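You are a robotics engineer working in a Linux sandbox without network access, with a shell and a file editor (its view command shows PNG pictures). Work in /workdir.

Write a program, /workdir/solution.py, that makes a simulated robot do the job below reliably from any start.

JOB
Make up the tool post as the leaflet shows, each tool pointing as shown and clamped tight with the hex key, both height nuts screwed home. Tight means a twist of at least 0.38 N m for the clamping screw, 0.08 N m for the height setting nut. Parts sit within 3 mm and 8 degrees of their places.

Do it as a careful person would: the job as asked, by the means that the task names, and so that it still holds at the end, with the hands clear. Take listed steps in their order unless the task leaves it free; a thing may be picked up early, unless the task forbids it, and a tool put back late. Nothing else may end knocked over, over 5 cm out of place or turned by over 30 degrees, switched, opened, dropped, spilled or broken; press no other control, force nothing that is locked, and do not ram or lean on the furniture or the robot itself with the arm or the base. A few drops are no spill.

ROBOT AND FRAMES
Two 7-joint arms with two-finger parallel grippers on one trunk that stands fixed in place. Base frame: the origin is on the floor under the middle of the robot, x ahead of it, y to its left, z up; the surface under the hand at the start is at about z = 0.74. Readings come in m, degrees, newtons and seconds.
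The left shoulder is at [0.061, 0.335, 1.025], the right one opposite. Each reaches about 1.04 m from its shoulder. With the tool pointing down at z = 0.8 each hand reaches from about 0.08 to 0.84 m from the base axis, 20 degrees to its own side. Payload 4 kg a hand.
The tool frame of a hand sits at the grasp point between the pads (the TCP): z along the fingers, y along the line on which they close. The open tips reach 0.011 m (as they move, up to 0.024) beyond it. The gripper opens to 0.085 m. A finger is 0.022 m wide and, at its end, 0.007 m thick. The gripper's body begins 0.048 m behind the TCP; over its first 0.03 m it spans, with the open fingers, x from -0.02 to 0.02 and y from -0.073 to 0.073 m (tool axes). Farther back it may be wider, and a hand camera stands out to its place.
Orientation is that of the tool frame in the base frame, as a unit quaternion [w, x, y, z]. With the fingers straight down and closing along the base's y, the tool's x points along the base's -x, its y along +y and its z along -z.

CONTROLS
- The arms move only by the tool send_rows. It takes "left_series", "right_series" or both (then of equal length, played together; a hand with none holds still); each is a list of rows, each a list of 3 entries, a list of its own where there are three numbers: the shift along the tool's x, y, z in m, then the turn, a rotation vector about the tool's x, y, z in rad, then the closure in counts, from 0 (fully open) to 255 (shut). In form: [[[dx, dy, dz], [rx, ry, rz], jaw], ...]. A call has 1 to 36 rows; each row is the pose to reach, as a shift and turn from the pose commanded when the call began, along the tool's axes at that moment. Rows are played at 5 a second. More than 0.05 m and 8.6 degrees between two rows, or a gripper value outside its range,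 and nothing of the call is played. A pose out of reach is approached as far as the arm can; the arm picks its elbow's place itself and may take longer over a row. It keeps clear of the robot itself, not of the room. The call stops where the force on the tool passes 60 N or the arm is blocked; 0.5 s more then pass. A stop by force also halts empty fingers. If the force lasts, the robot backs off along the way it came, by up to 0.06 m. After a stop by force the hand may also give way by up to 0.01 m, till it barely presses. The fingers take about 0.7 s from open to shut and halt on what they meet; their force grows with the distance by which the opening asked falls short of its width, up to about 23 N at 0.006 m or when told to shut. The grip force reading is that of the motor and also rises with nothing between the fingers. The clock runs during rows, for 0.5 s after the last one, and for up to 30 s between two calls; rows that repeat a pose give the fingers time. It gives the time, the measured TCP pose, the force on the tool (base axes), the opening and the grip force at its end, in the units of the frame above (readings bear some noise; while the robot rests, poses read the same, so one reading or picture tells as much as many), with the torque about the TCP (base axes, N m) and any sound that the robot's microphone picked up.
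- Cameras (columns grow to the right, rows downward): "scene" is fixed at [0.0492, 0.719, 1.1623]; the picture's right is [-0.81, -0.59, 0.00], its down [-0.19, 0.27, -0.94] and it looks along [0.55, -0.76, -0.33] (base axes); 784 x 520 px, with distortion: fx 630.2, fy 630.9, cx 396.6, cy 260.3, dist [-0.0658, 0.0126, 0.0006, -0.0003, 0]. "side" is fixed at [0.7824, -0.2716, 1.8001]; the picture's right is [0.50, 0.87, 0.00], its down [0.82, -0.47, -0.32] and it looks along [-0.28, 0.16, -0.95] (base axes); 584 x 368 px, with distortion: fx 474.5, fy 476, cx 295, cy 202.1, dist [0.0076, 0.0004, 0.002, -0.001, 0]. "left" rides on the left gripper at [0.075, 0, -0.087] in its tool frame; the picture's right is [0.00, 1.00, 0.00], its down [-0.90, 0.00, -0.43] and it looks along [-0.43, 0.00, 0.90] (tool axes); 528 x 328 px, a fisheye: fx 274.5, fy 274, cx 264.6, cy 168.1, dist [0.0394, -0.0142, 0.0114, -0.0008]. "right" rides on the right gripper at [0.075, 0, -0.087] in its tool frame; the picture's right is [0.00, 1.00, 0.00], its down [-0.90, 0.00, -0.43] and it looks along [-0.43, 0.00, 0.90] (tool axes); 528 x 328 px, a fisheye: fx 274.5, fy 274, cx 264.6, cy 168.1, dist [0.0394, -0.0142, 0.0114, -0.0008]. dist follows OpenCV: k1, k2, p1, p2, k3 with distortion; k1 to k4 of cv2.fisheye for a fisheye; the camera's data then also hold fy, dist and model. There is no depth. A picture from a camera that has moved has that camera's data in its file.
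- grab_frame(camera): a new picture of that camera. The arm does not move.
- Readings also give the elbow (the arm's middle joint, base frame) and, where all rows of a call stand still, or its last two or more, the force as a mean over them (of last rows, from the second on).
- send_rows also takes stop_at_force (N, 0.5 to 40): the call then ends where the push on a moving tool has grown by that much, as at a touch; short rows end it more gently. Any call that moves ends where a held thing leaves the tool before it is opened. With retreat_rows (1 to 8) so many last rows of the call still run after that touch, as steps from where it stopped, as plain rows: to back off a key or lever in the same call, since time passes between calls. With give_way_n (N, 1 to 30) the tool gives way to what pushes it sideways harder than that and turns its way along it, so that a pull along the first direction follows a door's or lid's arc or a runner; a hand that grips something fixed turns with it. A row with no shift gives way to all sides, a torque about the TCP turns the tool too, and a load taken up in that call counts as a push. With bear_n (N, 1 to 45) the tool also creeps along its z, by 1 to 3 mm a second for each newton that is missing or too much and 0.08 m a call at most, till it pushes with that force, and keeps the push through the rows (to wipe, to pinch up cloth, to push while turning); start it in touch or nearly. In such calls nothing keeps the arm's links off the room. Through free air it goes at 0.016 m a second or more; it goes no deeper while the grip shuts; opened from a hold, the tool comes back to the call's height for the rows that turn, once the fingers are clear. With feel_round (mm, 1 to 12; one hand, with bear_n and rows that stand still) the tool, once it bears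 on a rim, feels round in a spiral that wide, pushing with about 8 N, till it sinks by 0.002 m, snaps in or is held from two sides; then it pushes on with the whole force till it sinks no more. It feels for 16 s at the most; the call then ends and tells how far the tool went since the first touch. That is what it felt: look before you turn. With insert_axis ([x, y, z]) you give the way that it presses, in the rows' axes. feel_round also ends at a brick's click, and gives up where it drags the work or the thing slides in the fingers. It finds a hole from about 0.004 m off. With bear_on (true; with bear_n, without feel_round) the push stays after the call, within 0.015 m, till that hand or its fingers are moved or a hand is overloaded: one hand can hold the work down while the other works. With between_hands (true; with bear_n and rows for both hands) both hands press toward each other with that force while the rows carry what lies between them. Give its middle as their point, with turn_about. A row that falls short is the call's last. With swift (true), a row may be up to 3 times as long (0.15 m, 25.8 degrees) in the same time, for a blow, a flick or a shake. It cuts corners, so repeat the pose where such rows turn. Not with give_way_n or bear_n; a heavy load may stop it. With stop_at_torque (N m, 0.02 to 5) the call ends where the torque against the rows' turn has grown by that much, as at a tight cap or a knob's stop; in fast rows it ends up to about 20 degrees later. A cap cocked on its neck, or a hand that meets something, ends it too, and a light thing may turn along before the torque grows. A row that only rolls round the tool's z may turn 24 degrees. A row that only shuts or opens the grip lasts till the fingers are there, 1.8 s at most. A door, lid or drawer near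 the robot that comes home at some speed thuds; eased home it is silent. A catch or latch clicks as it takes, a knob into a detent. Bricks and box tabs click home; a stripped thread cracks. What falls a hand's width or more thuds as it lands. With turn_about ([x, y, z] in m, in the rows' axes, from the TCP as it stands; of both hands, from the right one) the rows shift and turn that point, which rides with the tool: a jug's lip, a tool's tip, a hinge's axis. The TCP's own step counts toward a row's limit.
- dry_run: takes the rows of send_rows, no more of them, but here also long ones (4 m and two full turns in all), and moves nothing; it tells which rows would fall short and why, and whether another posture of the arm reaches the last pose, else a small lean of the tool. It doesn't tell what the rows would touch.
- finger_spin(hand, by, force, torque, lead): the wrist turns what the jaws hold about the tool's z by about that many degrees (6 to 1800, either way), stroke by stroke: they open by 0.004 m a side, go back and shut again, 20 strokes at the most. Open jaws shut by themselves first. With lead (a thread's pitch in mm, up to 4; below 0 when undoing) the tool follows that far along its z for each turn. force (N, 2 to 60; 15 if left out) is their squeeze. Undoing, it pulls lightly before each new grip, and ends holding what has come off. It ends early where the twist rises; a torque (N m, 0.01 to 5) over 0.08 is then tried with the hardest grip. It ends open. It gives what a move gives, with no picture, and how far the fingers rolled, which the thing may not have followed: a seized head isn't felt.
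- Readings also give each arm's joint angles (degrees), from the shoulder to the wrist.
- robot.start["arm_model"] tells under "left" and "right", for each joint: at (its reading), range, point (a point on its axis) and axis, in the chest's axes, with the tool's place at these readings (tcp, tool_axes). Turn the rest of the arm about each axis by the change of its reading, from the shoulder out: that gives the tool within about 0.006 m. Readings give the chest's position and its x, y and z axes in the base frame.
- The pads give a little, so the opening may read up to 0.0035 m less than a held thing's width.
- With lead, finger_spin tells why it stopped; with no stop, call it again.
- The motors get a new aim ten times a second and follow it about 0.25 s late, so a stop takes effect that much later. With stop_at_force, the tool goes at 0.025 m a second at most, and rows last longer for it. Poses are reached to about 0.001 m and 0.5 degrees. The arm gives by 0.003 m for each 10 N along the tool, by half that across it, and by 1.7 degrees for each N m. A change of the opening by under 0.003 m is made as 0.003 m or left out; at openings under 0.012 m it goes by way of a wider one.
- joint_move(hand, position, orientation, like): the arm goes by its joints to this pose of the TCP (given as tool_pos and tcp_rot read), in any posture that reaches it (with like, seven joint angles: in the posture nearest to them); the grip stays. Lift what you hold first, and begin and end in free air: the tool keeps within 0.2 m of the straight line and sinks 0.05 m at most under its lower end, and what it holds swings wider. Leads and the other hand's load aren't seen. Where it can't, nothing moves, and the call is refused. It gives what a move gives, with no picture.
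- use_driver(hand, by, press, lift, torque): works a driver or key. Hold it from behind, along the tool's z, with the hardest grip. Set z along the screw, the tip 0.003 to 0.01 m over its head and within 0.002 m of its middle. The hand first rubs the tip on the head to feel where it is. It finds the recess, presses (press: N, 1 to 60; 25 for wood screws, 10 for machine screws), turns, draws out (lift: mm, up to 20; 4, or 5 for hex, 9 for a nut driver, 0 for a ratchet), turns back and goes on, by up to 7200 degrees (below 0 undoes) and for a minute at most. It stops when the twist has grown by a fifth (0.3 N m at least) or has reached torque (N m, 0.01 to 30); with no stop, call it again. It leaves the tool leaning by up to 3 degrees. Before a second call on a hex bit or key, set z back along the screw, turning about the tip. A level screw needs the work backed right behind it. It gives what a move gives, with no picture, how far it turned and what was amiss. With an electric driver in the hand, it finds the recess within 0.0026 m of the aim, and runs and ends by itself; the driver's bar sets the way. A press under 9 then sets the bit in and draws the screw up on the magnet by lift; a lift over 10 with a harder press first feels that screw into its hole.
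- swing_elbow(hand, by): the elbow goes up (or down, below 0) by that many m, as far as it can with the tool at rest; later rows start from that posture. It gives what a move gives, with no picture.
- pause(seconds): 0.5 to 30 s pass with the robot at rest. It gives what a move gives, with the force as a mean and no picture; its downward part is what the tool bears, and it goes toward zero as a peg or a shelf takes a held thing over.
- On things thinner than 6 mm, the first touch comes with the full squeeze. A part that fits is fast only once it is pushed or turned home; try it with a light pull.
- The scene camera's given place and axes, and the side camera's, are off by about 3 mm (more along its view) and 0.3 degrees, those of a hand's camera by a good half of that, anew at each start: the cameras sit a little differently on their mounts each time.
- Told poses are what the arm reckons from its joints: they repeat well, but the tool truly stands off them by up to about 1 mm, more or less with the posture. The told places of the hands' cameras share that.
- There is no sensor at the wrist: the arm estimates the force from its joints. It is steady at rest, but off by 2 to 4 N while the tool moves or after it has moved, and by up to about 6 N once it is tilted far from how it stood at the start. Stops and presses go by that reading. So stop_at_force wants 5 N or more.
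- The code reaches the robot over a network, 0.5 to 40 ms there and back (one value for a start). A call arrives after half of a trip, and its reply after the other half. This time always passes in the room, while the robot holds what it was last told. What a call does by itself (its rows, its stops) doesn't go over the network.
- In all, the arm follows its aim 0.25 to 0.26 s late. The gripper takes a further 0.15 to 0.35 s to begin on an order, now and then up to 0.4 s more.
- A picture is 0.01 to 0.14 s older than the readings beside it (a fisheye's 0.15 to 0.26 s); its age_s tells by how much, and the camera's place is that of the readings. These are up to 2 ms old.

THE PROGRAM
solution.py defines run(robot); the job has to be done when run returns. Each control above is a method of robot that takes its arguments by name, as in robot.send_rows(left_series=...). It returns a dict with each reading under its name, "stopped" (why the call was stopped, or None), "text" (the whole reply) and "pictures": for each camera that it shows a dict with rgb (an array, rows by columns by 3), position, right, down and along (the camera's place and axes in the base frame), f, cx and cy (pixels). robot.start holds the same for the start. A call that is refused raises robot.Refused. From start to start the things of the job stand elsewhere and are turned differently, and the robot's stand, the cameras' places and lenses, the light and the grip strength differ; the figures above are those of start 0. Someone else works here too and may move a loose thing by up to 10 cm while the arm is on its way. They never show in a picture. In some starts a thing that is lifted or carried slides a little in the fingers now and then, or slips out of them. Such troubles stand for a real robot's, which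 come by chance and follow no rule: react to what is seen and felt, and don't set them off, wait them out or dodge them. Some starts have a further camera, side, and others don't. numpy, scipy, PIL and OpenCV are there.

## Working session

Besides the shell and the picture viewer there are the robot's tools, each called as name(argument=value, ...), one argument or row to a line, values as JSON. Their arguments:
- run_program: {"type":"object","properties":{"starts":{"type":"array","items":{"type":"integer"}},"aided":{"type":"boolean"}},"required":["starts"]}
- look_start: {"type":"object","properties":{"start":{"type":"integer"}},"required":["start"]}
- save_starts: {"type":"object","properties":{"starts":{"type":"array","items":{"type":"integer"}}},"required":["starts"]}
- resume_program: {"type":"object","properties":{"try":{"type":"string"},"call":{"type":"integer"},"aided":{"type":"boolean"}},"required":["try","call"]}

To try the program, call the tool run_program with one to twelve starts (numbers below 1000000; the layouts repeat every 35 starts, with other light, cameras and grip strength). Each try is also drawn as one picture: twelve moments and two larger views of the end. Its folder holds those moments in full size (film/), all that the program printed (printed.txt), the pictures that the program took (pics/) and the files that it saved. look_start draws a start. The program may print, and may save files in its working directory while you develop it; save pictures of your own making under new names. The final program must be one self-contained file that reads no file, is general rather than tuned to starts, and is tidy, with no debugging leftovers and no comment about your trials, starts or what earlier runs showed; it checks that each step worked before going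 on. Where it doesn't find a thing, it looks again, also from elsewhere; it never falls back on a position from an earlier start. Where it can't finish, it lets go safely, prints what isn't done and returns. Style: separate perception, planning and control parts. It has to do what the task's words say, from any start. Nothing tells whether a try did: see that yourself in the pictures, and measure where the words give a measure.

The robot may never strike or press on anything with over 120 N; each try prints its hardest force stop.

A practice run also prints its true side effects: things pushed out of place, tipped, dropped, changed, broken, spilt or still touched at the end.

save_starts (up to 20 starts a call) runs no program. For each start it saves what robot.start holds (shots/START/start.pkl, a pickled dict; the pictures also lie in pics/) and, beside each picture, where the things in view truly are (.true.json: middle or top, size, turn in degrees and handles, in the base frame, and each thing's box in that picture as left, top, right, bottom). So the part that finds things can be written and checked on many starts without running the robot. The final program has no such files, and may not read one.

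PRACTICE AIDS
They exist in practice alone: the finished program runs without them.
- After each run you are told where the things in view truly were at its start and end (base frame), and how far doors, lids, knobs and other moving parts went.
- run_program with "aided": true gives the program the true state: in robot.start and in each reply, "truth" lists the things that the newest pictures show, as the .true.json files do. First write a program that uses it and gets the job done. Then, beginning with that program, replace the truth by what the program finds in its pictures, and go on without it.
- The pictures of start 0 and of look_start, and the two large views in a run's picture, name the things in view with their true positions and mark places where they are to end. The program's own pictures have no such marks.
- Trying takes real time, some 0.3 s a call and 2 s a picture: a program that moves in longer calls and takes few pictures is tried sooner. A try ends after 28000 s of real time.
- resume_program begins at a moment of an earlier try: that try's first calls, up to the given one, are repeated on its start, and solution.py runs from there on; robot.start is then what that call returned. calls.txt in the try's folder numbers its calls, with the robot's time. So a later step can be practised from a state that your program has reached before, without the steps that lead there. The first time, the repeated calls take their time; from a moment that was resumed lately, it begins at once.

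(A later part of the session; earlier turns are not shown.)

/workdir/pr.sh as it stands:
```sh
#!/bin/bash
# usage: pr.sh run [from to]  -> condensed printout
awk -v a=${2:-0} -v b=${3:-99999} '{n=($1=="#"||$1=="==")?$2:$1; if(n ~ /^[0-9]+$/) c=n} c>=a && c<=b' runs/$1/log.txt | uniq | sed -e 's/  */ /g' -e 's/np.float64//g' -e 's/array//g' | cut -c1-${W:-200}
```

run_program(
  starts=[27,60,63,67,69,16,46,49,50,1],
  aided=true,
)

```text
start 27: the program ran to its end; ended at 3932 s after 1683 calls; force stops 0; side effects: none; picture: runs/052_start27/film.png
truly, at the start (base frame, m): locking plunger middle [0.61, 0.099, 0.748], turned 27.0 degrees; cam spindle middle [0.792, -0.07, 0.762], turned -175.0 degrees; spare tool holder middle [0.712, -0.084, 0.777], turned -82.0 degrees; spare turning tool middle [0.779, -0.237, 0.753], turned -180.0 degrees; locking plunger middle [0.498, 0.329, 0.748], turned -5.0 degrees; cam spindle middle [0.643, 0.291, 0.772], turned -143.0 degrees; spare tool holder middle [0.785, 0.503, 0.768], turned 115.0 degrees; spare turning tool middle [0.533, 0.182, 0.746], turned 118.0 degrees; clamping screw middle [0.684, -0.135, 0.754], turned -18.0 degrees; clamping screw middle [0.607, -0.268, 0.745], turned 173.0 degrees; height setting nut middle [0.667, -0.319, 0.755], turned -127.0 degrees; clamping screw middle [0.682, 0.298, 0.754], turned 126.0 degrees; clamping screw middle [0.619, 0.398, 0.754], turned 63.0 degrees; height setting nut middle [0.629, 0.508, 0.755], turned -50.0 degrees; large hex key middle [0.53, 0.08, 0.759], turned -90.0 degrees; hex key rest middle [0.53, 0.08, 0.748], turned -90.0 degrees
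truly, at the end (base frame, m): locking plunger middle [0.699, 0.123, 0.793], turned -90.0 degrees; cam spindle middle [0.699, 0.062, 0.81], turned -90.0 degrees; spare tool holder middle [0.699, 0.022, 0.798], turned -90.0 degrees; spare turning tool middle [0.693, 0.016, 0.786], turned -91.0 degrees; cam spindle middle [0.699, 0.103, 0.81], turned 151.0 degrees; spare tool holder middle [0.699, 0.142, 0.798], turned 90.0 degrees; spare turning tool middle [0.708, 0.15, 0.786], turned 90.0 degrees; clamping screw middle [0.725, 0.014, 0.806], turned -76.0 degrees; clamping screw middle [0.673, 0.014, 0.806], turned -104.0 degrees; height setting nut middle [0.699, 0.026, 0.832], turned 75.0 degrees; clamping screw middle [0.725, 0.15, 0.806], turned 74.0 degrees; clamping screw middle [0.673, 0.15, 0.806], turned 105.0 degrees; height setting nut middle [0.699, 0.138, 0.832], turned 84.0 degrees; yellow duster middle [0.618, -0.645, 0.759], its own corners [[0.721, -0.725, 0.756], [0.654, -0.627, 0.743], [0.615, -0.489, 0.741], [0.535, -0.734, 0.741]], 35% lying open; second holder board middle [0.655, 0.325, 0.759], turned -90.0 degrees
139 INJECTED drop of plunger [0.656, 0.151, 0.859]
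139 fit the left plunger: a plunger is not where it should be
422 fit the right tool: a tool is not where it should be
695 fit the near right screw: a screw is not where it should be
722 fit the near right screw: a screw is not where it should be
956 INJECTED drop of key [0.538, 0.035, 0.881]
956 tighten the near left screw: a key is not where it should be
1001 tighten the near left screw: a key is not where it should be
1036 tighten the near left screw: a key is not where it should be
1153 tighten the near left screw: the key did not get the screw tight
1670 The tool post is made up.
1683 VERDICT fine wall 4600

start 60: the program ran to its end; ended at 3263 s after 1414 calls; force stops 0; side effects: none; picture: runs/052_start60/film.png
truly, at the start (base frame, m): locking plunger middle [0.576, -0.261, 0.75], turned -84.0 degrees; cam spindle middle [0.509, -0.244, 0.762], turned -112.0 degrees; spare tool holder middle [0.556, -0.075, 0.768], turned 5.0 degrees; spare turning tool middle [0.441, -0.372, 0.746], turned -15.0 degrees; locking plunger middle [0.722, 0.001, 0.748], turned 149.0 degrees; cam spindle middle [0.58, 0.075, 0.773], turned -90.0 degrees; spare tool holder middle [0.453, 0.105, 0.773], turned -138.0 degrees; spare turning tool middle [0.694, 0.103, 0.755], turned 77.0 degrees; clamping screw middle [0.622, -0.34, 0.754], turned 4.0 degrees; clamping screw middle [0.58, -0.42, 0.765], turned -90.0 degrees; height setting nut middle [0.482, -0.483, 0.755], turned 141.0 degrees; clamping screw middle [0.58, 0.13, 0.765], turned -90.0 degrees; clamping screw middle [0.606, 0.238, 0.745], turned 156.0 degrees; height setting nut middle [0.844, 0.268, 0.755], turned -87.0 degrees; large hex key middle [0.461, -0.074, 0.759], turned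 -97.0 degrees; second holder board middle [0.605, 0.125, 0.759], turned -90.0 degrees
truly, at the end (base frame, m): locking plunger middle [0.655, -0.161, 0.793], turned 90.0 degrees; cam spindle middle [0.655, -0.141, 0.81], turned 90.0 degrees; spare tool holder middle [0.655, -0.179, 0.798], turned -90.0 degrees; spare turning tool middle [0.647, -0.186, 0.786], turned -90.0 degrees; locking plunger middle [0.655, -0.079, 0.793], turned 90.0 degrees; cam spindle middle [0.655, -0.098, 0.81], turned -90.0 degrees; spare tool holder middle [0.655, -0.059, 0.798], turned 89.0 degrees; spare turning tool middle [0.664, -0.053, 0.786], turned 89.0 degrees; clamping screw middle [0.629, -0.188, 0.806], turned -105.0 degrees; clamping screw middle [0.681, -0.188, 0.806], turned -88.0 degrees; height setting nut middle [0.655, -0.176, 0.832], turned -27.0 degrees; clamping screw middle [0.629, -0.05, 0.806], turned -135.0 degrees; clamping screw middle [0.681, -0.051, 0.806], turned 92.0 degrees; height setting nut middle [0.655, -0.063, 0.832], turned 63.0 degrees; first holder board middle [0.605, -0.365, 0.759], turned -90.0 degrees
404 fit the right tool: a tool is not where it should be
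446 INJECTED drop of tool [0.654, -0.191, 0.825]
446 fit the right tool: a tool is not where it should be
633 fit the far right screw: a screw is not where it should be
847 INJECTED drop of key [0.705, -0.081, 0.873]
847 tighten the far left screw: a key is not where it should be
883 tighten the far left screw: a key is not where it should be
917 tighten the far left screw: a key is not where it should be
953 tighten the far left screw: a key is not where it should be
987 tighten the far left screw: a key is not where it should be
1401 The tool post is made up.
1414 VERDICT fine wall 3864

start 63: the program ran to its end; ended at 3160 s after 1274 calls; force stops 0; side effects: none; picture: runs/052_start63/film.png
truly, at the start (base frame, m): locking plunger middle [0.699, -0.52, 0.748], turned 77.0 degrees; cam spindle middle [0.685, 0.0, 0.762], turned 23.0 degrees; spare tool holder middle [0.811, -0.319, 0.777], turned -49.0 degrees; spare turning tool middle [0.793, -0.406, 0.755], turned 106.0 degrees; locking plunger middle [0.636, 0.165, 0.757], turned 6.0 degrees; cam spindle middle [0.723, 0.098, 0.771], turned 162.0 degrees; spare tool holder middle [0.59, -0.239, 0.768], turned -86.0 degrees; spare turning tool middle [0.751, 0.188, 0.755], turned -4.0 degrees; clamping screw middle [0.68, -0.37, 0.765], turned -90.0 degrees; clamping screw middle [0.742, -0.504, 0.745], turned 108.0 degrees; height setting nut middle [0.605, -0.417, 0.764], turned 7.0 degrees; clamping screw middle [0.68, 0.13, 0.765], turned -90.0 degrees; clamping screw middle [0.698, 0.215, 0.75], turned 136.0 degrees; height setting nut middle [0.553, 0.047, 0.755], turned -124.0 degrees; large hex key middle [0.587, -0.095, 0.759], turned -73.0 degrees; hex key rest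 middle [0.587, -0.095, 0.748], turned -73.0 degrees
truly, at the end (base frame, m): locking plunger middle [0.756, -0.162, 0.793], turned 90.0 degrees; cam spindle middle [0.756, -0.143, 0.81], turned 29.0 degrees; spare tool holder middle [0.756, -0.182, 0.798], turned -90.0 degrees; spare turning tool middle [0.748, -0.189, 0.786], turned -89.0 degrees; locking plunger middle [0.756, -0.081, 0.793], turned 90.0 degrees; cam spindle middle [0.755, -0.101, 0.81], turned 90.0 degrees; spare tool holder middle [0.756, -0.062, 0.798], turned 90.0 degrees; spare turning tool middle [0.765, -0.055, 0.786], turned 91.0 degrees; clamping screw middle [0.73, -0.19, 0.806], turned 105.0 degrees; clamping screw middle [0.782, -0.19, 0.806], turned -76.0 degrees; height setting nut middle [0.756, -0.178, 0.832], turned 148.0 degrees; clamping screw middle [0.73, -0.054, 0.806], turned -65.0 degrees; clamping screw middle [0.782, -0.053, 0.806], turned 102.0 degrees; height setting nut middle [0.756, -0.066, 0.832], turned -22.0 degrees; first holder board middle [0.705, -0.365, 0.759], turned -90.0 degrees
493 fit the far left screw: a screw is not where it should be
541 fit the far left screw: the screw did not go in
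615 INJECTED drop of screw [0.689, -0.308, 0.834]
615 fit the far right screw: a screw is not where it should be
1044 INJECTED drop of key [0.59, -0.024, 0.932]
1044 put the key back: a key is not where it should be
1261 The tool post is made up.
1274 VERDICT fine wall 4059

start 67: the program ran to its end; ended at 3132 s after 1372 calls; force stops 0; side effects: none; picture: runs/052_start67/film.png
truly, at the start (base frame, m): locking plunger middle [0.557, -0.181, 0.748], turned -174.0 degrees; cam spindle middle [0.682, -0.373, 0.762], turned -174.0 degrees; spare tool holder middle [0.447, -0.286, 0.777], turned -26.0 degrees; spare turning tool middle [0.484, -0.422, 0.752], turned 120.0 degrees; locking plunger middle [0.444, 0.052, 0.748], turned 124.0 degrees; cam spindle middle [0.53, 0.125, 0.773], turned -90.0 degrees; spare tool holder middle [0.394, 0.22, 0.768], turned -179.0 degrees; spare turning tool middle [0.653, 0.258, 0.755], turned 156.0 degrees; clamping screw middle [0.567, -0.302, 0.754], turned 73.0 degrees; clamping screw middle [0.547, -0.403, 0.751], turned -73.0 degrees; height setting nut middle [0.5, -0.187, 0.755], turned 102.0 degrees; clamping screw middle [0.53, 0.18, 0.765], turned -90.0 degrees; clamping screw middle [0.545, 0.239, 0.754], turned -88.0 degrees; height setting nut middle [0.442, 0.124, 0.764], turned -15.0 degrees; second holder board middle [0.555, 0.175, 0.759], turned -90.0 degrees; first holder board middle [0.555, -0.315, 0.759], turned -90.0 degrees
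truly, at the end (base frame, m): locking plunger middle [0.659, -0.115, 0.793], turned -70.0 degrees; cam spindle middle [0.651, -0.097, 0.81], turned -11.0 degrees; spare tool holder middle [0.665, -0.134, 0.798], turned -71.0 degrees; spare turning tool middle [0.661, -0.142, 0.786], turned -72.0 degrees; locking plunger middle [0.631, -0.039, 0.793], turned 110.0 degrees; cam spindle middle [0.637, -0.057, 0.81], turned -69.0 degrees; spare tool holder middle [0.624, -0.02, 0.798], turned 109.0 degrees; spare turning tool middle [0.63, -0.01, 0.786], turned 111.0 degrees; clamping screw middle [0.692, -0.133, 0.806], turned -87.0 degrees; clamping screw middle [0.643, -0.15, 0.806], turned -86.0 degrees; height setting nut middle [0.664, -0.13, 0.832], turned 149.0 degrees; clamping screw middle [0.597, -0.021, 0.806], turned 103.0 degrees; clamping screw middle [0.646, -0.004, 0.806], turned 122.0 degrees; height setting nut middle [0.626, -0.024, 0.832], turned 159.0 degrees; first holder board middle [0.555, -0.315, 0.759], turned -90.0 degrees; yellow duster middle [0.518, -0.795, 0.759], its own corners [[0.622, -0.874, 0.756], [0.555, -0.777, 0.743], [0.515, -0.639, 0.741], [0.435, -0.883, 0.741]], 35% lying open
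434 fit the far left screw: a screw is not where it should be
561 fit the near right screw: a screw is not where it should be
787 INJECTED drop of key [0.605, -0.164, 0.872]
787 tighten the far right screw: a key is not where it should be
908 tighten the far right screw: the key did not get the screw tight
1045 tighten the far right screw: the key did not get the screw tight
1255 INJECTED drop of nut [0.605, -0.127, 0.852]
1255 fit the right nut: a nut is not where it should be
1272 fit the right nut: the hand did not get to its place
1299 fit the right nut: the block was not where it had been
1359 The tool post is made up.
1372 VERDICT ['left tool [1.9 2.1 0.5] turn 1 tilt 0'] wall 3893

start 69: the program ran to its end; ended at 3388 s after 1410 calls; force stops 0; side effects: none; picture: runs/052_start69/film.png
truly, at the start (base frame, m): locking plunger middle [0.609, -0.137, 0.748], turned 135.0 degrees; cam spindle middle [0.797, -0.354, 0.75], turned 108.0 degrees; spare tool holder middle [0.756, -0.196, 0.768], turned -104.0 degrees; spare turning tool middle [0.713, -0.295, 0.755], turned 59.0 degrees; locking plunger middle [0.794, -0.116, 0.748], turned 113.0 degrees; cam spindle middle [0.63, 0.125, 0.773], turned -90.0 degrees; spare tool holder middle [0.79, 0.075, 0.772], turned 177.0 degrees; spare turning tool middle [0.514, 0.164, 0.746], turned -99.0 degrees; clamping screw middle [0.63, -0.32, 0.765], turned -90.0 degrees; clamping screw middle [0.623, -0.426, 0.745], turned -161.0 degrees; height setting nut middle [0.679, -0.447, 0.755], turned 86.0 degrees; clamping screw middle [0.684, 0.175, 0.754], turned -74.0 degrees; clamping screw middle [0.66, 0.206, 0.754], turned -116.0 degrees; height setting nut middle [0.724, 0.21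, 0.764], turned 168.0 degrees; first holder board middle [0.655, -0.315, 0.759], turned -90.0 degrees; large hex key middle [0.51, -0.061, 0.759], turned -96.0 degrees
truly, at the end (base frame, m): locking plunger middle [0.698, -0.036, 0.793], turned -91.0 degrees; cam spindle middle [0.697, -0.097, 0.81], turned 147.0 degrees; spare tool holder middle [0.696, -0.137, 0.798], turned -92.0 degrees; spare turning tool middle [0.687, -0.143, 0.786], turned -92.0 degrees; locking plunger middle [0.697, -0.117, 0.793], turned -91.0 degrees; cam spindle middle [0.698, -0.055, 0.81], turned -91.0 degrees; spare tool holder middle [0.699, -0.016, 0.798], turned 88.0 degrees; spare turning tool middle [0.706, -0.009, 0.786], turned 88.0 degrees; clamping screw middle [0.722, -0.146, 0.806], turned 31.0 degrees; clamping screw middle [0.67, -0.144, 0.806], turned -138.0 degrees; height setting nut middle [0.696, -0.133, 0.832], turned -128.0 degrees; clamping screw middle [0.725, -0.009, 0.806], turned 73.0 degrees; clamping screw middle [0.673, -0.007, 0.806], turned 136.0 degrees; height setting nut middle [0.699, -0.02, 0.832], turned -116.0 degrees; first holder board middle [0.655, -0.315, 0.759], turned -90.0 degrees; yellow duster middle [0.618, -0.795, 0.759], its own corners [[0.722, -0.874, 0.756], [0.655, -0.777, 0.743], [0.615, -0.638, 0.741], [0.535, -0.883, 0.741]], 35% lying open
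90 draw the block within reach: a plunger is not where it should be
148 draw the block within reach: a plunger is not where it should be
189 draw the block within reach: a plunger is not where it should be
352 fit the right spindle: a spindle is not where it should be
425 fit the left holder: a holder is not where it should be
523 INJECTED drop of tool [0.519, 0.069, 0.879]
523 fit the left tool: a tool is not where it should be
970 INJECTED drop of key [0.677, -0.038, 0.873]
970 tighten the far left screw: a key is not where it should be
1008 tighten the far left screw: a key is not where it should be
1397 The tool post is made up.
1410 VERDICT fine wall 3839

start 16: the program ran to its end; ended at 3174 s after 1369 calls; force stops 0; side effects: none; picture: runs/052_start16/film.png
truly, at the start (base frame, m): locking plunger middle [0.59, -0.275, 0.757], turned -49.0 degrees; cam spindle middle [0.487, -0.171, 0.762], turned 36.0 degrees; spare tool holder middle [0.853, -0.382, 0.768], turned 175.0 degrees; spare turning tool middle [0.495, -0.061, 0.746], turned 13.0 degrees; locking plunger middle [0.61, 0.056, 0.748], turned 19.0 degrees; cam spindle middle [0.624, 0.225, 0.773], turned -87.0 degrees; spare tool holder middle [0.637, 0.393, 0.772], turned 73.0 degrees; spare turning tool middle [0.556, 0.132, 0.746], turned 109.0 degrees; clamping screw middle [0.673, -0.25, 0.754], turned -97.0 degrees; clamping screw middle [0.625, -0.233, 0.754], turned -77.0 degrees; height setting nut middle [0.758, -0.202, 0.764], turned -115.0 degrees; clamping screw middle [0.621, 0.28, 0.765], turned -87.0 degrees; clamping screw middle [0.619, 0.33, 0.765], turned -87.0 degrees; height setting nut middle [0.821, 0.114, 0.755], turned -64.0 degrees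; second holder board middle [0.646, 0.276, 0.759], turned -87.0 degrees; large hex key middle [0.539, -0.007, 0.759], turned -84.0 degrees
truly, at the end (base frame, m): locking plunger middle [0.698, 0.073, 0.793], turned -90.0 degrees; cam spindle middle [0.698, 0.01, 0.81], turned -30.0 degrees; spare tool holder middle [0.698, -0.029, 0.798], turned -91.0 degrees; spare turning tool middle [0.69, -0.035, 0.786], turned -90.0 degrees; locking plunger middle [0.698, -0.009, 0.793], turned 89.0 degrees; cam spindle middle [0.698, 0.053, 0.81], turned -90.0 degrees; spare tool holder middle [0.698, 0.092, 0.798], turned 89.0 degrees; spare turning tool middle [0.706, 0.101, 0.786], turned 92.0 degrees; clamping screw middle [0.724, -0.037, 0.806], turned -106.0 degrees; clamping screw middle [0.672, -0.037, 0.806], turned -106.0 degrees; height setting nut middle [0.698, -0.025, 0.832], turned 89.0 degrees; clamping screw middle [0.724, 0.1, 0.806], turned 39.0 degrees; clamping screw middle [0.672, 0.101, 0.806], turned -119.0 degrees; height setting nut middle [0.698, 0.088, 0.832], turned 46.0 degrees; yellow duster middle [0.618, -0.695, 0.759], its own corners [[0.721, -0.775, 0.756], [0.654, -0.677, 0.743], [0.615, -0.539, 0.741], [0.535, -0.784, 0.741]], 35% lying open
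478 INJECTED drop of screw [0.627, 0.227, 0.834]
478 fit the near left screw: a screw is not where it should be
791 tighten the near left screw: the key did not get the screw tight
1040 INJECTED drop of key [0.667, -0.062, 0.873]
1040 tighten the near right screw: a key is not where it should be
1356 The tool post is made up.
1369 VERDICT fine wall 3689

start 46: the program ran to its end; ended at 3203 s after 1354 calls; force stops 0; side effects: none; picture: runs/052_start46/film.png
truly, at the start (base frame, m): locking plunger middle [0.539, 0.056, 0.748], turned -2.0 degrees; cam spindle middle [0.562, -0.048, 0.762], turned -157.0 degrees; spare tool holder middle [0.446, -0.108, 0.768], turned -24.0 degrees; spare turning tool middle [0.669, -0.311, 0.753], turned -49.0 degrees; locking plunger middle [0.448, 0.337, 0.748], turned -116.0 degrees; cam spindle middle [0.58, 0.256, 0.771], turned -17.0 degrees; spare tool holder middle [0.451, 0.172, 0.768], turned 60.0 degrees; spare turning tool middle [0.57, 0.152, 0.746], turned 90.0 degrees; clamping screw middle [0.593, -0.194, 0.754], turned 111.0 degrees; clamping screw middle [0.606, -0.283, 0.754], turned 7.0 degrees; height setting nut middle [0.543, -0.098, 0.755], turned -107.0 degrees; clamping screw middle [0.621, 0.26, 0.754], turned -138.0 degrees; clamping screw middle [0.582, 0.438, 0.745], turned -124.0 degrees; height setting nut middle [0.433, 0.263, 0.755], turned -177.0 degrees; first holder board middle [0.605, -0.215, 0.759], turned -90.0 degrees; large hex key middle [0.464, 0.031, 0.759], turned -100.0 degrees
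truly, at the end (base frame, m): locking plunger middle [0.654, -0.011, 0.793], turned 90.0 degrees; cam spindle middle [0.654, 0.009, 0.81], turned 30.0 degrees; spare tool holder middle [0.654, -0.03, 0.798], turned -90.0 degrees; spare turning tool middle [0.646, -0.037, 0.786], turned -90.0 degrees; locking plunger middle [0.655, 0.071, 0.793], turned -90.0 degrees; cam spindle middle [0.654, 0.051, 0.81], turned 29.0 degrees; spare tool holder middle [0.655, 0.09, 0.798], turned 91.0 degrees; spare turning tool middle [0.663, 0.097, 0.786], turned 90.0 degrees; clamping screw middle [0.628, -0.038, 0.806], turned -104.0 degrees; clamping screw middle [0.68, -0.038, 0.806], turned -104.0 degrees; height setting nut middle [0.654, -0.026, 0.832], turned 8.0 degrees; clamping screw middle [0.629, 0.098, 0.806], turned 109.0 degrees; clamping screw middle [0.681, 0.099, 0.806], turned 63.0 degrees; height setting nut middle [0.655, 0.086, 0.832], turned -148.0 degrees; yellow duster middle [0.568, -0.695, 0.759], its own corners [[0.671, -0.775, 0.756], [0.604, -0.677, 0.743], [0.565, -0.539, 0.741], [0.485, -0.784, 0.741]], 35% lying open; second holder board middle [0.605, 0.276, 0.759], turned -90.0 degrees
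197 fit the left spindle: a spindle is not where it should be
261 INJECTED drop of spindle [0.564, -0.049, 0.872]
261 fit the right spindle: a spindle is not where it should be
823 tighten the near left screw: the key did not get into the screw
1057 INJECTED drop of key [0.613, -0.072, 0.872]
1057 tighten the near right screw: a key is not where it should be
1341 The tool post is made up.
1354 VERDICT fine wall 3811

start 49: the program ran to its end; ended at 3639 s after 1498 calls; force stops 0; side effects: none; picture: runs/052_start49/film.png
truly, at the start (base frame, m): locking plunger middle [0.767, -0.294, 0.757], turned 159.0 degrees; cam spindle middle [0.605, -0.243, 0.771], turned 1.0 degrees; spare tool holder middle [0.507, -0.155, 0.768], turned -98.0 degrees; spare turning tool middle [0.534, -0.34, 0.755], turned 66.0 degrees; locking plunger middle [0.722, 0.176, 0.757], turned -46.0 degrees; cam spindle middle [0.668, 0.185, 0.771], turned 129.0 degrees; spare tool holder middle [0.49, 0.156, 0.768], turned 28.0 degrees; spare turning tool middle [0.744, 0.314, 0.755], turned -49.0 degrees; clamping screw middle [0.646, -0.26, 0.754], turned 108.0 degrees; clamping screw middle [0.647, -0.364, 0.745], turned 12.0 degrees; height setting nut middle [0.648, -0.49, 0.755], turned 72.0 degrees; clamping screw middle [0.677, 0.272, 0.754], turned 3.0 degrees; clamping screw middle [0.63, 0.326, 0.745], turned 25.0 degrees; height setting nut middle [0.591, 0.28, 0.764], turned 5.0 degrees; first holder board middle [0.655, -0.265, 0.759], turned -90.0 degrees; large hex key middle [0.527, -0.018, 0.759], turned -66.0 degrees
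truly, at the end (base frame, m): locking plunger middle [0.699, -0.066, 0.793], turned -92.0 degrees; cam spindle middle [0.699, -0.046, 0.81], turned -152.0 degrees; spare tool holder middle [0.698, -0.085, 0.798], turned -91.0 degrees; spare turning tool middle [0.69, -0.092, 0.786], turned -91.0 degrees; locking plunger middle [0.701, 0.016, 0.793], turned 88.0 degrees; cam spindle middle [0.701, -0.004, 0.81], turned 147.0 degrees; spare tool holder middle [0.702, 0.035, 0.798], turned 88.0 degrees; spare turning tool middle [0.71, 0.042, 0.786], turned 87.0 degrees; clamping screw middle [0.672, -0.093, 0.806], turned -76.0 degrees; clamping screw middle [0.724, -0.094, 0.806], turned -106.0 degrees; height setting nut middle [0.698, -0.081, 0.832], turned -101.0 degrees; clamping screw middle [0.728, 0.042, 0.806], turned 112.0 degrees; clamping screw middle [0.676, 0.044, 0.806], turned 45.0 degrees; height setting nut middle [0.702, 0.031, 0.832], turned 133.0 degrees; yellow duster middle [0.618, -0.745, 0.759], its own corners [[0.722, -0.824, 0.756], [0.655, -0.727, 0.743], [0.615, -0.588, 0.741], [0.535, -0.833, 0.741]], 35% lying open
448 fit the near left screw: a screw is not where it should be
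479 fit the near left screw: a screw is not where it should be
573 fit the near left screw: a screw is not where it should be
757 INJECTED drop of screw [0.713, -0.423, 0.771]
757 fit the far right screw: a screw is not where it should be
1032 INJECTED drop of key [0.581, -0.001, 0.951]
1032 tighten the far right screw: a key is not where it should be
1080 tighten the far right screw: a key is not where it should be
1196 tighten the far right screw: the key did not get into the screw
1485 The tool post is made up.
1498 VERDICT fine wall 4224

start 50: the program ran to its end; ended at 3447 s after 1467 calls; force stops 0; side effects: none; picture: runs/052_start50/film.png
truly, at the start (base frame, m): locking plunger middle [0.456, -0.211, 0.757], turned -48.0 degrees; cam spindle middle [0.405, -0.135, 0.762], turned 41.0 degrees; spare tool holder middle [0.648, -0.17, 0.777], turned -128.0 degrees; spare turning tool middle [0.542, -0.328, 0.746], turned -66.0 degrees; locking plunger middle [0.469, 0.127, 0.748], turned 63.0 degrees; cam spindle middle [0.53, 0.225, 0.773], turned -90.0 degrees; spare tool holder middle [0.415, 0.41, 0.768], turned 128.0 degrees; spare turning tool middle [0.451, 0.296, 0.755], turned 89.0 degrees; clamping screw middle [0.53, -0.22, 0.765], turned -90.0 degrees; clamping screw middle [0.555, -0.259, 0.754], turned -111.0 degrees; height setting nut middle [0.401, -0.187, 0.755], turned -39.0 degrees; clamping screw middle [0.553, 0.264, 0.754], turned 61.0 degrees; clamping screw middle [0.535, 0.377, 0.745], turned -25.0 degrees; height setting nut middle [0.627, 0.424, 0.755], turned 106.0 degrees; tool post block middle [0.605, 0.03, 0.781], turned -90.0 degrees; second holder board middle [0.555, 0.275, 0.759],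 turned -90.0 degrees
truly, at the end (base frame, m): locking plunger middle [0.599, -0.008, 0.793], turned 87.0 degrees; cam spindle middle [0.6, 0.011, 0.81], turned 88.0 degrees; spare tool holder middle [0.598, -0.028, 0.798], turned -94.0 degrees; spare turning tool middle [0.589, -0.034, 0.786], turned -94.0 degrees; locking plunger middle [0.604, 0.073, 0.793], turned 87.0 degrees; cam spindle middle [0.603, 0.053, 0.81], turned 147.0 degrees; spare tool holder middle [0.604, 0.093, 0.798], turned 86.0 degrees; spare turning tool middle [0.612, 0.099, 0.786], turned 85.0 degrees; clamping screw middle [0.631, 0.099, 0.806], turned -36.0 degrees; clamping screw middle [0.623, -0.038, 0.806], turned -112.0 degrees; height setting nut middle [0.598, -0.024, 0.832], turned -93.0 degrees; clamping screw middle [0.571, -0.034, 0.806], turned -81.0 degrees; clamping screw middle [0.579, 0.103, 0.806], turned 70.0 degrees; height setting nut middle [0.604, 0.089, 0.832], turned -125.0 degrees; yellow duster middle [0.518, -0.695, 0.759], its own corners [[0.622, -0.774, 0.756], [0.555, -0.677, 0.743], [0.515, -0.539, 0.741], [0.435, -0.783, 0.741]], 35% lying open; second holder board middle [0.555, 0.275, 0.759], turned -90.0 degrees
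221 fit the left holder: a holder is not where it should be
293 INJECTED drop of holder [0.604, -0.03, 0.846]
293 fit the right holder: a holder is not where it should be
491 fit the near left screw: the screw did not go in
505 fit the near left screw: the screw did not go in
555 fit the near left screw: a screw is not where it should be
666 fit the near left screw: a screw is not where it should be
1062 INJECTED drop of key [0.601, 0.076, 0.873]
1062 tighten the far left screw: a key is not where it should be
1099 tighten the far left screw: a key is not where it should be
1454 The tool post is made up.
1467 VERDICT fine wall 3910

start 1: the program ran to its end; ended at 3612 s after 1617 calls; force stops 0; side effects: none; picture: runs/052_start1/film.png
truly, at the start (base frame, m): locking plunger middle [0.533, 0.098, 0.748], turned -109.0 degrees; cam spindle middle [0.704, -0.15, 0.762], turned 166.0 degrees; spare tool holder middle [0.649, -0.422, 0.768], turned 157.0 degrees; spare turning tool middle [0.749, -0.304, 0.746], turned -23.0 degrees; locking plunger middle [0.708, 0.161, 0.757], turned -17.0 degrees; cam spindle middle [0.635, 0.176, 0.771], turned 159.0 degrees; spare tool holder middle [0.438, 0.134, 0.768], turned -16.0 degrees; spare turning tool middle [0.492, 0.28, 0.755], turned -91.0 degrees; clamping screw middle [0.626, -0.216, 0.754], turned 159.0 degrees; clamping screw middle [0.612, -0.287, 0.754], turned -121.0 degrees; height setting nut middle [0.449, -0.239, 0.755], turned 147.0 degrees; clamping screw middle [0.599, 0.203, 0.754], turned -29.0 degrees; clamping screw middle [0.615, 0.277, 0.754], turned -40.0 degrees; height setting nut middle [0.692, 0.344, 0.752], turned -170.0 degrees; large hex key middle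 [0.462, -0.041, 0.759], turned -111.0 degrees; hex key rest middle [0.462, -0.041, 0.748], turned -111.0 degrees
truly, at the end (base frame, m): locking plunger middle [0.653, -0.062, 0.793], turned -91.0 degrees; cam spindle middle [0.653, -0.042, 0.81], turned 89.0 degrees; spare tool holder middle [0.652, -0.081, 0.798], turned -91.0 degrees; spare turning tool middle [0.644, -0.088, 0.786], turned -91.0 degrees; locking plunger middle [0.654, 0.02, 0.793], turned -91.0 degrees; cam spindle middle [0.654, 0.0, 0.81], turned -32.0 degrees; spare tool holder middle [0.654, 0.039, 0.798], turned 88.0 degrees; spare turning tool middle [0.661, 0.047, 0.786], turned 90.0 degrees; clamping screw middle [0.626, -0.089, 0.806], turned -73.0 degrees; clamping screw middle [0.678, -0.09, 0.806], turned -105.0 degrees; height setting nut middle [0.652, -0.077, 0.832], turned -139.0 degrees; clamping screw middle [0.681, 0.047, 0.806], turned 105.0 degrees; clamping screw middle [0.629, 0.049, 0.806], turned 108.0 degrees; height setting nut middle [0.654, 0.036, 0.832], turned 54.0 degrees; yellow duster middle [0.568, -0.745, 0.759], its own corners [[0.671, -0.825, 0.756], [0.604, -0.727, 0.743], [0.565, -0.589, 0.741], [0.485, -0.834, 0.741]], 35% lying open; first holder board middle [0.605, -0.265, 0.759], turned -90.0 degrees
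100 INJECTED drop of plunger [0.69, 0.12, 0.858]
100 fit the left plunger: a plunger is not where it should be
162 fit the right plunger: a plunger is not where it should be
265 fit the right spindle: a spindle is not where it should be
780 tighten the near left screw: the key did not get into the screw
827 tighten the near left screw: a key is not where it should be
862 tighten the near left screw: a key is not where it should be
906 tighten the near left screw: a key is not where it should be
1023 tighten the far left screw: a key is not where it should be
1138 INJECTED drop of key [0.537, -0.004, 0.946]
1138 tighten the far right screw: a key is not where it should be
1183 tighten the far right screw: a key is not where it should be
1359 tighten the near right screw: the key did not get the screw tight
1604 The tool post is made up.
1617 VERDICT fine wall 4177
```

```bash
cd /workdir && grep -n DRIFT runs/052_start67/log.txt | grep block | cut -c1-200 | head -30; W=170 ./pr.sh 052_start67 780 1130 | grep -v -E " lap | ease " | head -150
```

```text
4:   79 DRIFT  block [ -0.1   0.1   0.6 -90. ]
591:   1300 DRIFT  block [ 39.9  -6.9   0.6 -70. ]; left tool [2.  2.1 0.5 1. ]; right tool [-0.   0.4  0.5 -1. ]; left nut [-0.   0.3 -0.   0. ]; right spindle [-1.1  0.1 -0.   7. ]; right nut [-0.6 
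 783 DRIFT near left screw [-0.9 -0.4 -0.2 0. ]; left holder [-0.9 0. 0.2 0. ]; far left screw [-0.9 -0.5 -0.2 0. ]
== 783 tighten the far right screw 0 t 1941.8 wall 2578 cpu 301
 783 plan key 0.01 place r g0 tilt0
INJECTED drop of key [0.605, -0.164, 0.872]
tighten the far right screw: a key is not where it should be
 788 DRIFT right tool [1. 0.3 0.6 0. ]
== 788 tighten the far right screw 1 t 1947.2 wall 2586 cpu 301
 808 key fits [(1.12, 0.83, 134, [531.0, -140.0, 743.0]), (0.2, 0.12, -10, [535.0, -290.0, 785.0]), (0.29, 0.12, -17, [538.0, -293.0, 779.0]), (0.27, 0.1, -25, [554.0, -2
 808 found [('key', ([ 531.37, -140.1 , 743. ]), (0.83))] {} 
 808 plan key 10.55 pick l g28 tilt0 | pass r g0 tilt46 @[ 0.39 -0. 0.96] | place r g0 tilt0
 814 hover [ 1. -0.21 0.12] 0.87 TRUE [-8.27 0.67 -0.11] yaw 79.0 168 tilt 0 90.0 
 816 took 7.1 6.9 26.4 -1.34 
 818 gauge [0.59 0.47 0.12] [ 0.13 -0.02 0.35] 0.78 TRUE [-8.45 0.19 -0.32] yaw 78.0 168 tilt 0 90.0 
 818 plan key 6.01 pass r g0 tilt46 @[ 0.39 -0. 0.96] | place r g0 tilt0
 826 gauge [-0.87 0.49 1.21] [ 0.3 -0.34 0.48] 0.65 TRUE [-0.1 0.36 1.11] yaw 0.0 100 tilt 46 101.3 
 830 took 6.1 6.0 [-0.5 -0.6 0.8] [-0.5 1.6 2.4] 
 833 gauge [-0.05 0.26 -0.09] [-0.1 -0.11 0.17] 0.62 TRUE [-0.03 0.6 1.26] yaw 0.0 100 tilt 46 101.4 
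 833 plan key 0.01 place r g0 tilt0
 841 block [0.17 0.7 0. ] 0.65 
 841 tip [-0.5 0.2 42.15] [0.57 0.75 0.76 0.51 0.52 0.47] 
 # 843 2042.0 send_rows ['stopped in row 7 (right hand): force'] [0.8 0.1 2. ]
 # 844 2043.2 send_rows ['stopped in row 3 (right hand): force'] [0.9 0.1 1.6]
 844 rim 1.88 error [-0.47 0.05 0. ] [0.71 0.14 0. ] [-1.12 0.16 44.02] 
 853 key grip 6.1 [1.3 0.7 0.6] 
 854 wrench 2 0.08 [ 1.9 -0.1 0.4] 6.1 0.01 
 855 wrench 4 0.11 [ 2.8 -0.7 1.1] 6.1 -0.04 
 856 wrench 6 0.04 [ 1.8 -2. 3.4] 6.1 -0.04 
 857 wrench 8 -0.03 [ 0.7 -2.8 2.9] 6.1 0.07 
 858 wrench 10 0.09 [ 2.7 -1.9 2.7] 6.1 -0.08 
 859 wrench 12 0.07 [ 2.6 -2.8 3.8] 6.1 0.05 
 860 wrench 14 0.09 [ 2.8 -2.8 3.9] 6.1 -0.01 
 861 wrench 16 0.08 [ 2.3 -2.4 3.4] 6.1 -0.16 
 862 wrench 18 0.1 [ 2.7 -2.8 3.7] 6.1 -0.09 
 863 wrench 20 0.11 [ 2.8 -2.4 4.1] 6.1 -0.1 
 864 wrench 22 0.12 [ 2.8 -2.3 3.8] 6.1 -0.12 
 865 wrench 24 0.07 [ 1.8 -2.9 1.2] 6.1 0.0 
 866 wrench 26 0.08 [ 2.1 -5.4 3.1] 6.1 -0.04 
 867 wrench 28 0.14 [ 3.1 -5.3 2.8] 6.1 -0.04 
 868 wrench 30 0.11 [ 2.3 -4.1 2.2] 6.1 -0.09 
 869 wrench 32 0.13 [ 2.5 -4.8 0.6] 6.1 -0.06 
 870 wrench 34 0.17 [ 3.1 -4.5 2.1] 6.1 -0.04 
 871 wrench 36 0.1 [ 1.7 -4.8 1. ] 6.1 0.03 
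 872 wrench 38 0.16 [ 2.6 -4.7 0.8] 6.1 -0.06 
 873 wrench 40 0.12 [ 1.8 -4.7 0.8] 6.1 0.05 
 874 wrench 42 0.1 [ 1.2 -5.2 0.9] 6.1 0.04 
 875 wrench 44 0.11 [ 1.1 -4.9 1.3] 6.1 -0.04 
 876 wrench 46 0.09 [ 0.4 -6. 2.1] 6.1 -0.04 
 877 wrench 48 0.07 [-0.3 -6.8 2.6] 6.1 0.05 
 878 wrench 50 0.13 [ 0.8 -5.8 0.7] 6.1 -0.24 
 879 wrench 52 0.13 [ 0.6 -5.7 1.2] 6.1 -0.18 
 880 wrench 54 0.11 [-0.7 -7.4 1.7] 6.1 -0.11 
 881 wrench 56 0.08 [-1.8 -8.1 3.4] 6.1 0.02 
 882 wrench 58 0.11 [-1.7 -8.5 3.9] 6.1 0.02 
 883 wrench 60 0.07 [-2.5 -7.8 3.3] 6.1 0.02 
 884 wrench 62 0.04 [-2.8 -6.7 3.5] 6.1 -0.17 
 885 wrench 64 0.07 [-2.8 -7.4 3.1] 6.1 -0.07 
 886 wrench 66 0.1 [-2.6 -7.4 3.3] 6.1 -0.07 
 887 wrench 68 0.07 [-3.6 -7.5 3.7] 6.1 -0.07 
 888 wrench 70 0.09 [-4.2 -8.5 4.7] 6.1 -0.09 
 889 wrench 72 0.11 [-3.7 -7.9 4.8] 6.1 -0.17 
 890 wrench 74 0.1 [-4.4 -8.1 5.6] 6.1 -0.02 
 900 standing [-0.28 0.48 0.7 ] [-0.11 -4.59 -0.02] 0.78 TRUE [ 0.57 1.4 -2.88] yaw 52.0 52 tilt 90 85.4 
 904 key grip 6.1 [ 1.1 -1.3 2.5] 
tighten the far right screw: the key did not get the screw tight
 909 DRIFT near left screw [-1.6 -0.7 -0.2 0. ]; right holder [0.6 1. 0.2 1. ]; left tool [-0.6 1.8 0.5 3. ]; right tool [0.6 1.3 0.6 0. ]; right plunger [ 0.4 1. -0.9 0.
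== 909 tighten the far right screw 2 t 2135.1 wall 2818 cpu 328
 909 plan key 6.2 pass l g26 tilt46 @[ 0.4 -0. 0.96] | place l g26 tilt0
 916 gauge [ 1.3 -1.92 0.26] [ 0.04 -0.08 -0.05] 0.73 TRUE [-2.03 -2.09 0.55] yaw 0.0 101 tilt 46 101.1 
 920 took 7.1 6.9 [-0.8 1.8 2.2] [-0.5 0.1 -1.4] 
 923 gauge [0.07 0.16 0.14] [-0.19 -0.29 0.27] 0.71 TRUE [-2.16 -1.73 -0.43] yaw 0.0 101 tilt 46 101.0 
 923 plan key 0.2 place l g26 tilt0
 928 gauge [-0.22 -0.4 -0.16] [0.72 0.32 0.34] 0.76 TRUE [-0.97 2.54 -2.04] yaw -74.0 16 tilt 0 89.7 
 943 inspect key [0.03 0. 0.01] 0.88 TRUE [-0.16 2.31 0.03] yaw -74.0 16 tilt 0 90.0 
 943 plan key 6.21 pick l g26 tilt0 | pass r g0 tilt46 @[ 0.4 -0. 0.96] | place r g0 tilt0
 949 hover [0.94 0.22 0. ] 0.82 TRUE [-1.06 2.11 0.04] yaw -74.0 16 tilt 0 90.1 
 951 took 7.1 6.9 26.7 0.43 
 953 gauge [ 0.1 -0.16 0.04] [ 0.58 -0.03 0.42] 0.74 TRUE [-0.5 2.2 -0.55] yaw -74.0 16 tilt 0 90.0 
 953 plan key 6.01 pass r g0 tilt46 @[ 0.4 -0. 0.96] | place r g0 tilt0
 961 gauge [-1.31 0.36 0.94] [-0.36 0. -0.62] 0.66 TRUE [-0.42 0.05 1.11] yaw 0.0 102 tilt 47 101.7 
 965 took 6.1 6.0 [ 0. -0.6 0. ] [-0.3 2.3 2.4] 
 968 gauge [-0.24 0.32 -0.25] [ 0.06 -0.23 -0.01] 0.62 TRUE [-0.17 0.35 1.1 ] yaw 0.0 102 tilt 46 101.9 
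 968 plan key 0.01 place r g0 tilt0
 976 block [-0.12 0.08 -0. ] 0.61 
 976 tip [-0.8 0.1 42.15] [0.51 0.76 0.75 0.5 0.45 0.46] 
 # 978 2239.9 send_rows ['stopped in row 7 (right hand): force'] [ 0.4 -1.4 2.3]
 # 979 2241.1 send_rows ['stopped in row 4 (right hand): force'] [ 0.5 -1.2 2. ]
 979 rim 0.85 error [-0.28 0.09 0. ] [ 0.65 0.15 -0. ] [-1.01 0.01 42.99] 
 988 key grip 6.1 [1.4 1. 0.9] 
 989 wrench 2 0.07 [1.5 0.1 0.5] 6.1 -0.17 
 990 wrench 4 0.01 [ 0.9 -1.1 0. ] 6.1 -0.07 
 991 wrench 6 -0.01 [ 1.1 -2.4 0.3] 6.1 -0.14 
 992 wrench 8 -0.02 [ 0.8 -2.4 1.4] 6.1 0.04 
 993 wrench 10 0.05 [ 1.9 -1.8 1.1] 6.1 -0.17 
 994 wrench 12 0.03 [0.7 0. 1.2] 6.1 -0.05 
 995 wrench 14 0.08 [ 1.8 -0.5 1.1] 6.1 -0.09 
 996 wrench 16 0.04 [ 1.3 -1.7 0.8] 6.1 0.01 
 997 wrench 18 0.02 [ 1. -1.9 0.5] 6.1 0.04 
 998 wrench 20 0.06 [ 1.5 -1.5 0.4] 6.1 -0.02 
 999 wrench 22 -0.03 [-0.2 -1.5 -0.5] 6.1 0.16 
 1000 wrench 24 0.04 [ 1. -1.6 0.7] 6.1 -0.01 
 1001 wrench 26 0.06 [ 1.3 -1.6 1.2] 6.1 -0.1 
 1002 wrench 28 0.07 [ 1.5 -1.1 0.1] 6.1 0.0 
 1003 wrench 30 0.04 [ 0.9 -1. -0.5] 6.1 -0.1 
 1004 wrench 32 0.09 [ 1.7 -1.5 0.1] 6.1 -0.1 
 1005 wrench 34 0.04 [ 0.7 -2.2 0.4] 6.1 -0.08 
 1006 wrench 36 0.08 [ 1.5 -1.6 0.3] 6.1 -0.07 
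 1007 wrench 38 0.01 [ 0. -2. 1.2] 6.1 -0.08 
 1008 wrench 40 0.03 [ 0.3 -2.2 0.2] 6.1 -0.01 
 1009 wrench 42 0.06 [ 1. -1.5 0. ] 6.1 -0.07 
 1010 wrench 44 0.09 [ 1.2 -2.6 -0.4] 6.1 -0.07 
 1011 wrench 46 0.14 [ 2.1 -2.9 1.2] 6.1 -0.13 
 1012 wrench 48 0.11 [ 1.2 -3.6 2.9] 6.1 -0.09 
 1013 wrench 50 0.1 [ 1.7 -0.7 0.2] 6.1 0.04 
 1014 wrench 52 0.08 [ 1.3 -0.9 0.6] 6.1 -0.11 
 1015 wrench 54 0.11 [ 1.6 -1.8 -0.1] 6.1 0.06 
 1016 wrench 56 0.11 [ 1.2 -2.5 0.4] 6.1 -0.04 
 1017 wrench 58 0.18 [ 1.7 -4.6 1.4] 6.1 -0.07 
 1018 wrench 60 0.2 [ 1.1 -6.2 1.7] 6.1 0.11 
 1019 wrench 62 0.26 [ 1.9 -6.8 2. ] 6.1 0.02 
 1020 wrench 64 0.28 [ 1.2 -8.3 4.1] 6.1 0.06 
 1021 wrench 66 0.37 [ 2.6 -9. 4.1] 6.1 0.14 
 1022 wrench 68 0.43 [ 2.5 -10.4 5.8] 6.1 0.08 
 1023 wrench 70 0.39 [ 1.5 -10.3 7.5] 6.1 0.11 
 1024 wrench 72 0.44 [ 2.7 -10. 9. ] 6.1 0.03 
 1025 wrench 74 0.46 [ 2.4 -10.6 10.4] 6.1 0.24 
 1037 standing [0.07 0.63 0.89] [ 2.11 -4.96 1.25] 0.75 TRUE [ 0.88 1.55 -3.02] yaw 54.0 70 tilt 90 85.1 
 1041 key grip 6.1 [ 1.4 -2.3 0.7] 
tighten the far right screw: the key did not get the screw tight
 1046 DRIFT left holder [-1.7 0. 0.2 0. ]; right tool [1.8 1.3 0.6 0. ]; far right screw [ 0.8 0.9 -0.1 0. ]
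== 1046 tighten the far right screw 3 t 2334.2 wall 3052 cpu 336
 1046 plan key 0.01 place r g0 tilt0
 1052 block [-0.99 0.64 0. ] 0.68 
 1052 tip [-0.8 -0. 42.15] [0.51 0.77 0.77 0.52 0.47 0.48] 
 # 1054 2344.3 send_rows ['stopped in row 7 (right hand): force'] [ 1.5 -0.7 3.1]
 # 1055 2345.4 send_rows ['stopped in row 3 (right hand): force'] [ 1.5 -0.5 2.8]
 1055 rim 0.88 error [0.37 0.64 0. ] [ 0.63 -0.64 -0. ] [-1.68 -0.64 43.02] 
 1072 key grip 6.1 [1.9 0.1 2.5] 
 1073 wrench 2 0.06 [ 0.6 -1.1 0. ] 6.1 -0.13 
 1074 wrench 4 0.05 [ 2.5 2.2 -0.4] 6.1 0.06 
 1075 wrench 6 0.05 [ 1.3 0.3 -1.5] 6.1 0.1 
 1076 wrench 8 0.1 [ 1.8 -0.7 -1.5] 6.1 -0.07 
 1077 wrench 10 0.21 [ 3.9 -1.5 -2. ] 6.1 0.05 
 1078 wrench 12 0.23 [ 4.4 -1.5 -1. ] 6.1 0.17 
 1079 wrench 14 0.48 [ 5.6 -3.9 1.3] 6.5 0.16 
 1080 wrench 16 0.54 [ 7. -4.1 2.5] 6.5 0.1 
 1081 wrench 18 0.61 [ 7.8 -5.2 3.9] 6.5 0.14 
 1082 wrench 20 0.54 [ 7.9 -6.8 8.5] 6.1 0.14 
 1083 wrench 22 0.58 [ 8.5 -7.3 9.8] 6.1 0.12 
 1084 wrench 24 0.77 [ 8.9 -8.6 12.9] 6.5 0.24 
 1098 standing [0.08 0.32 0.83] [ 4.29 -4.21 -0.7 ] 0.79 TRUE [ 0.93 0.87 -3.06] yaw 44.0 37 tilt 91 85.8 
```

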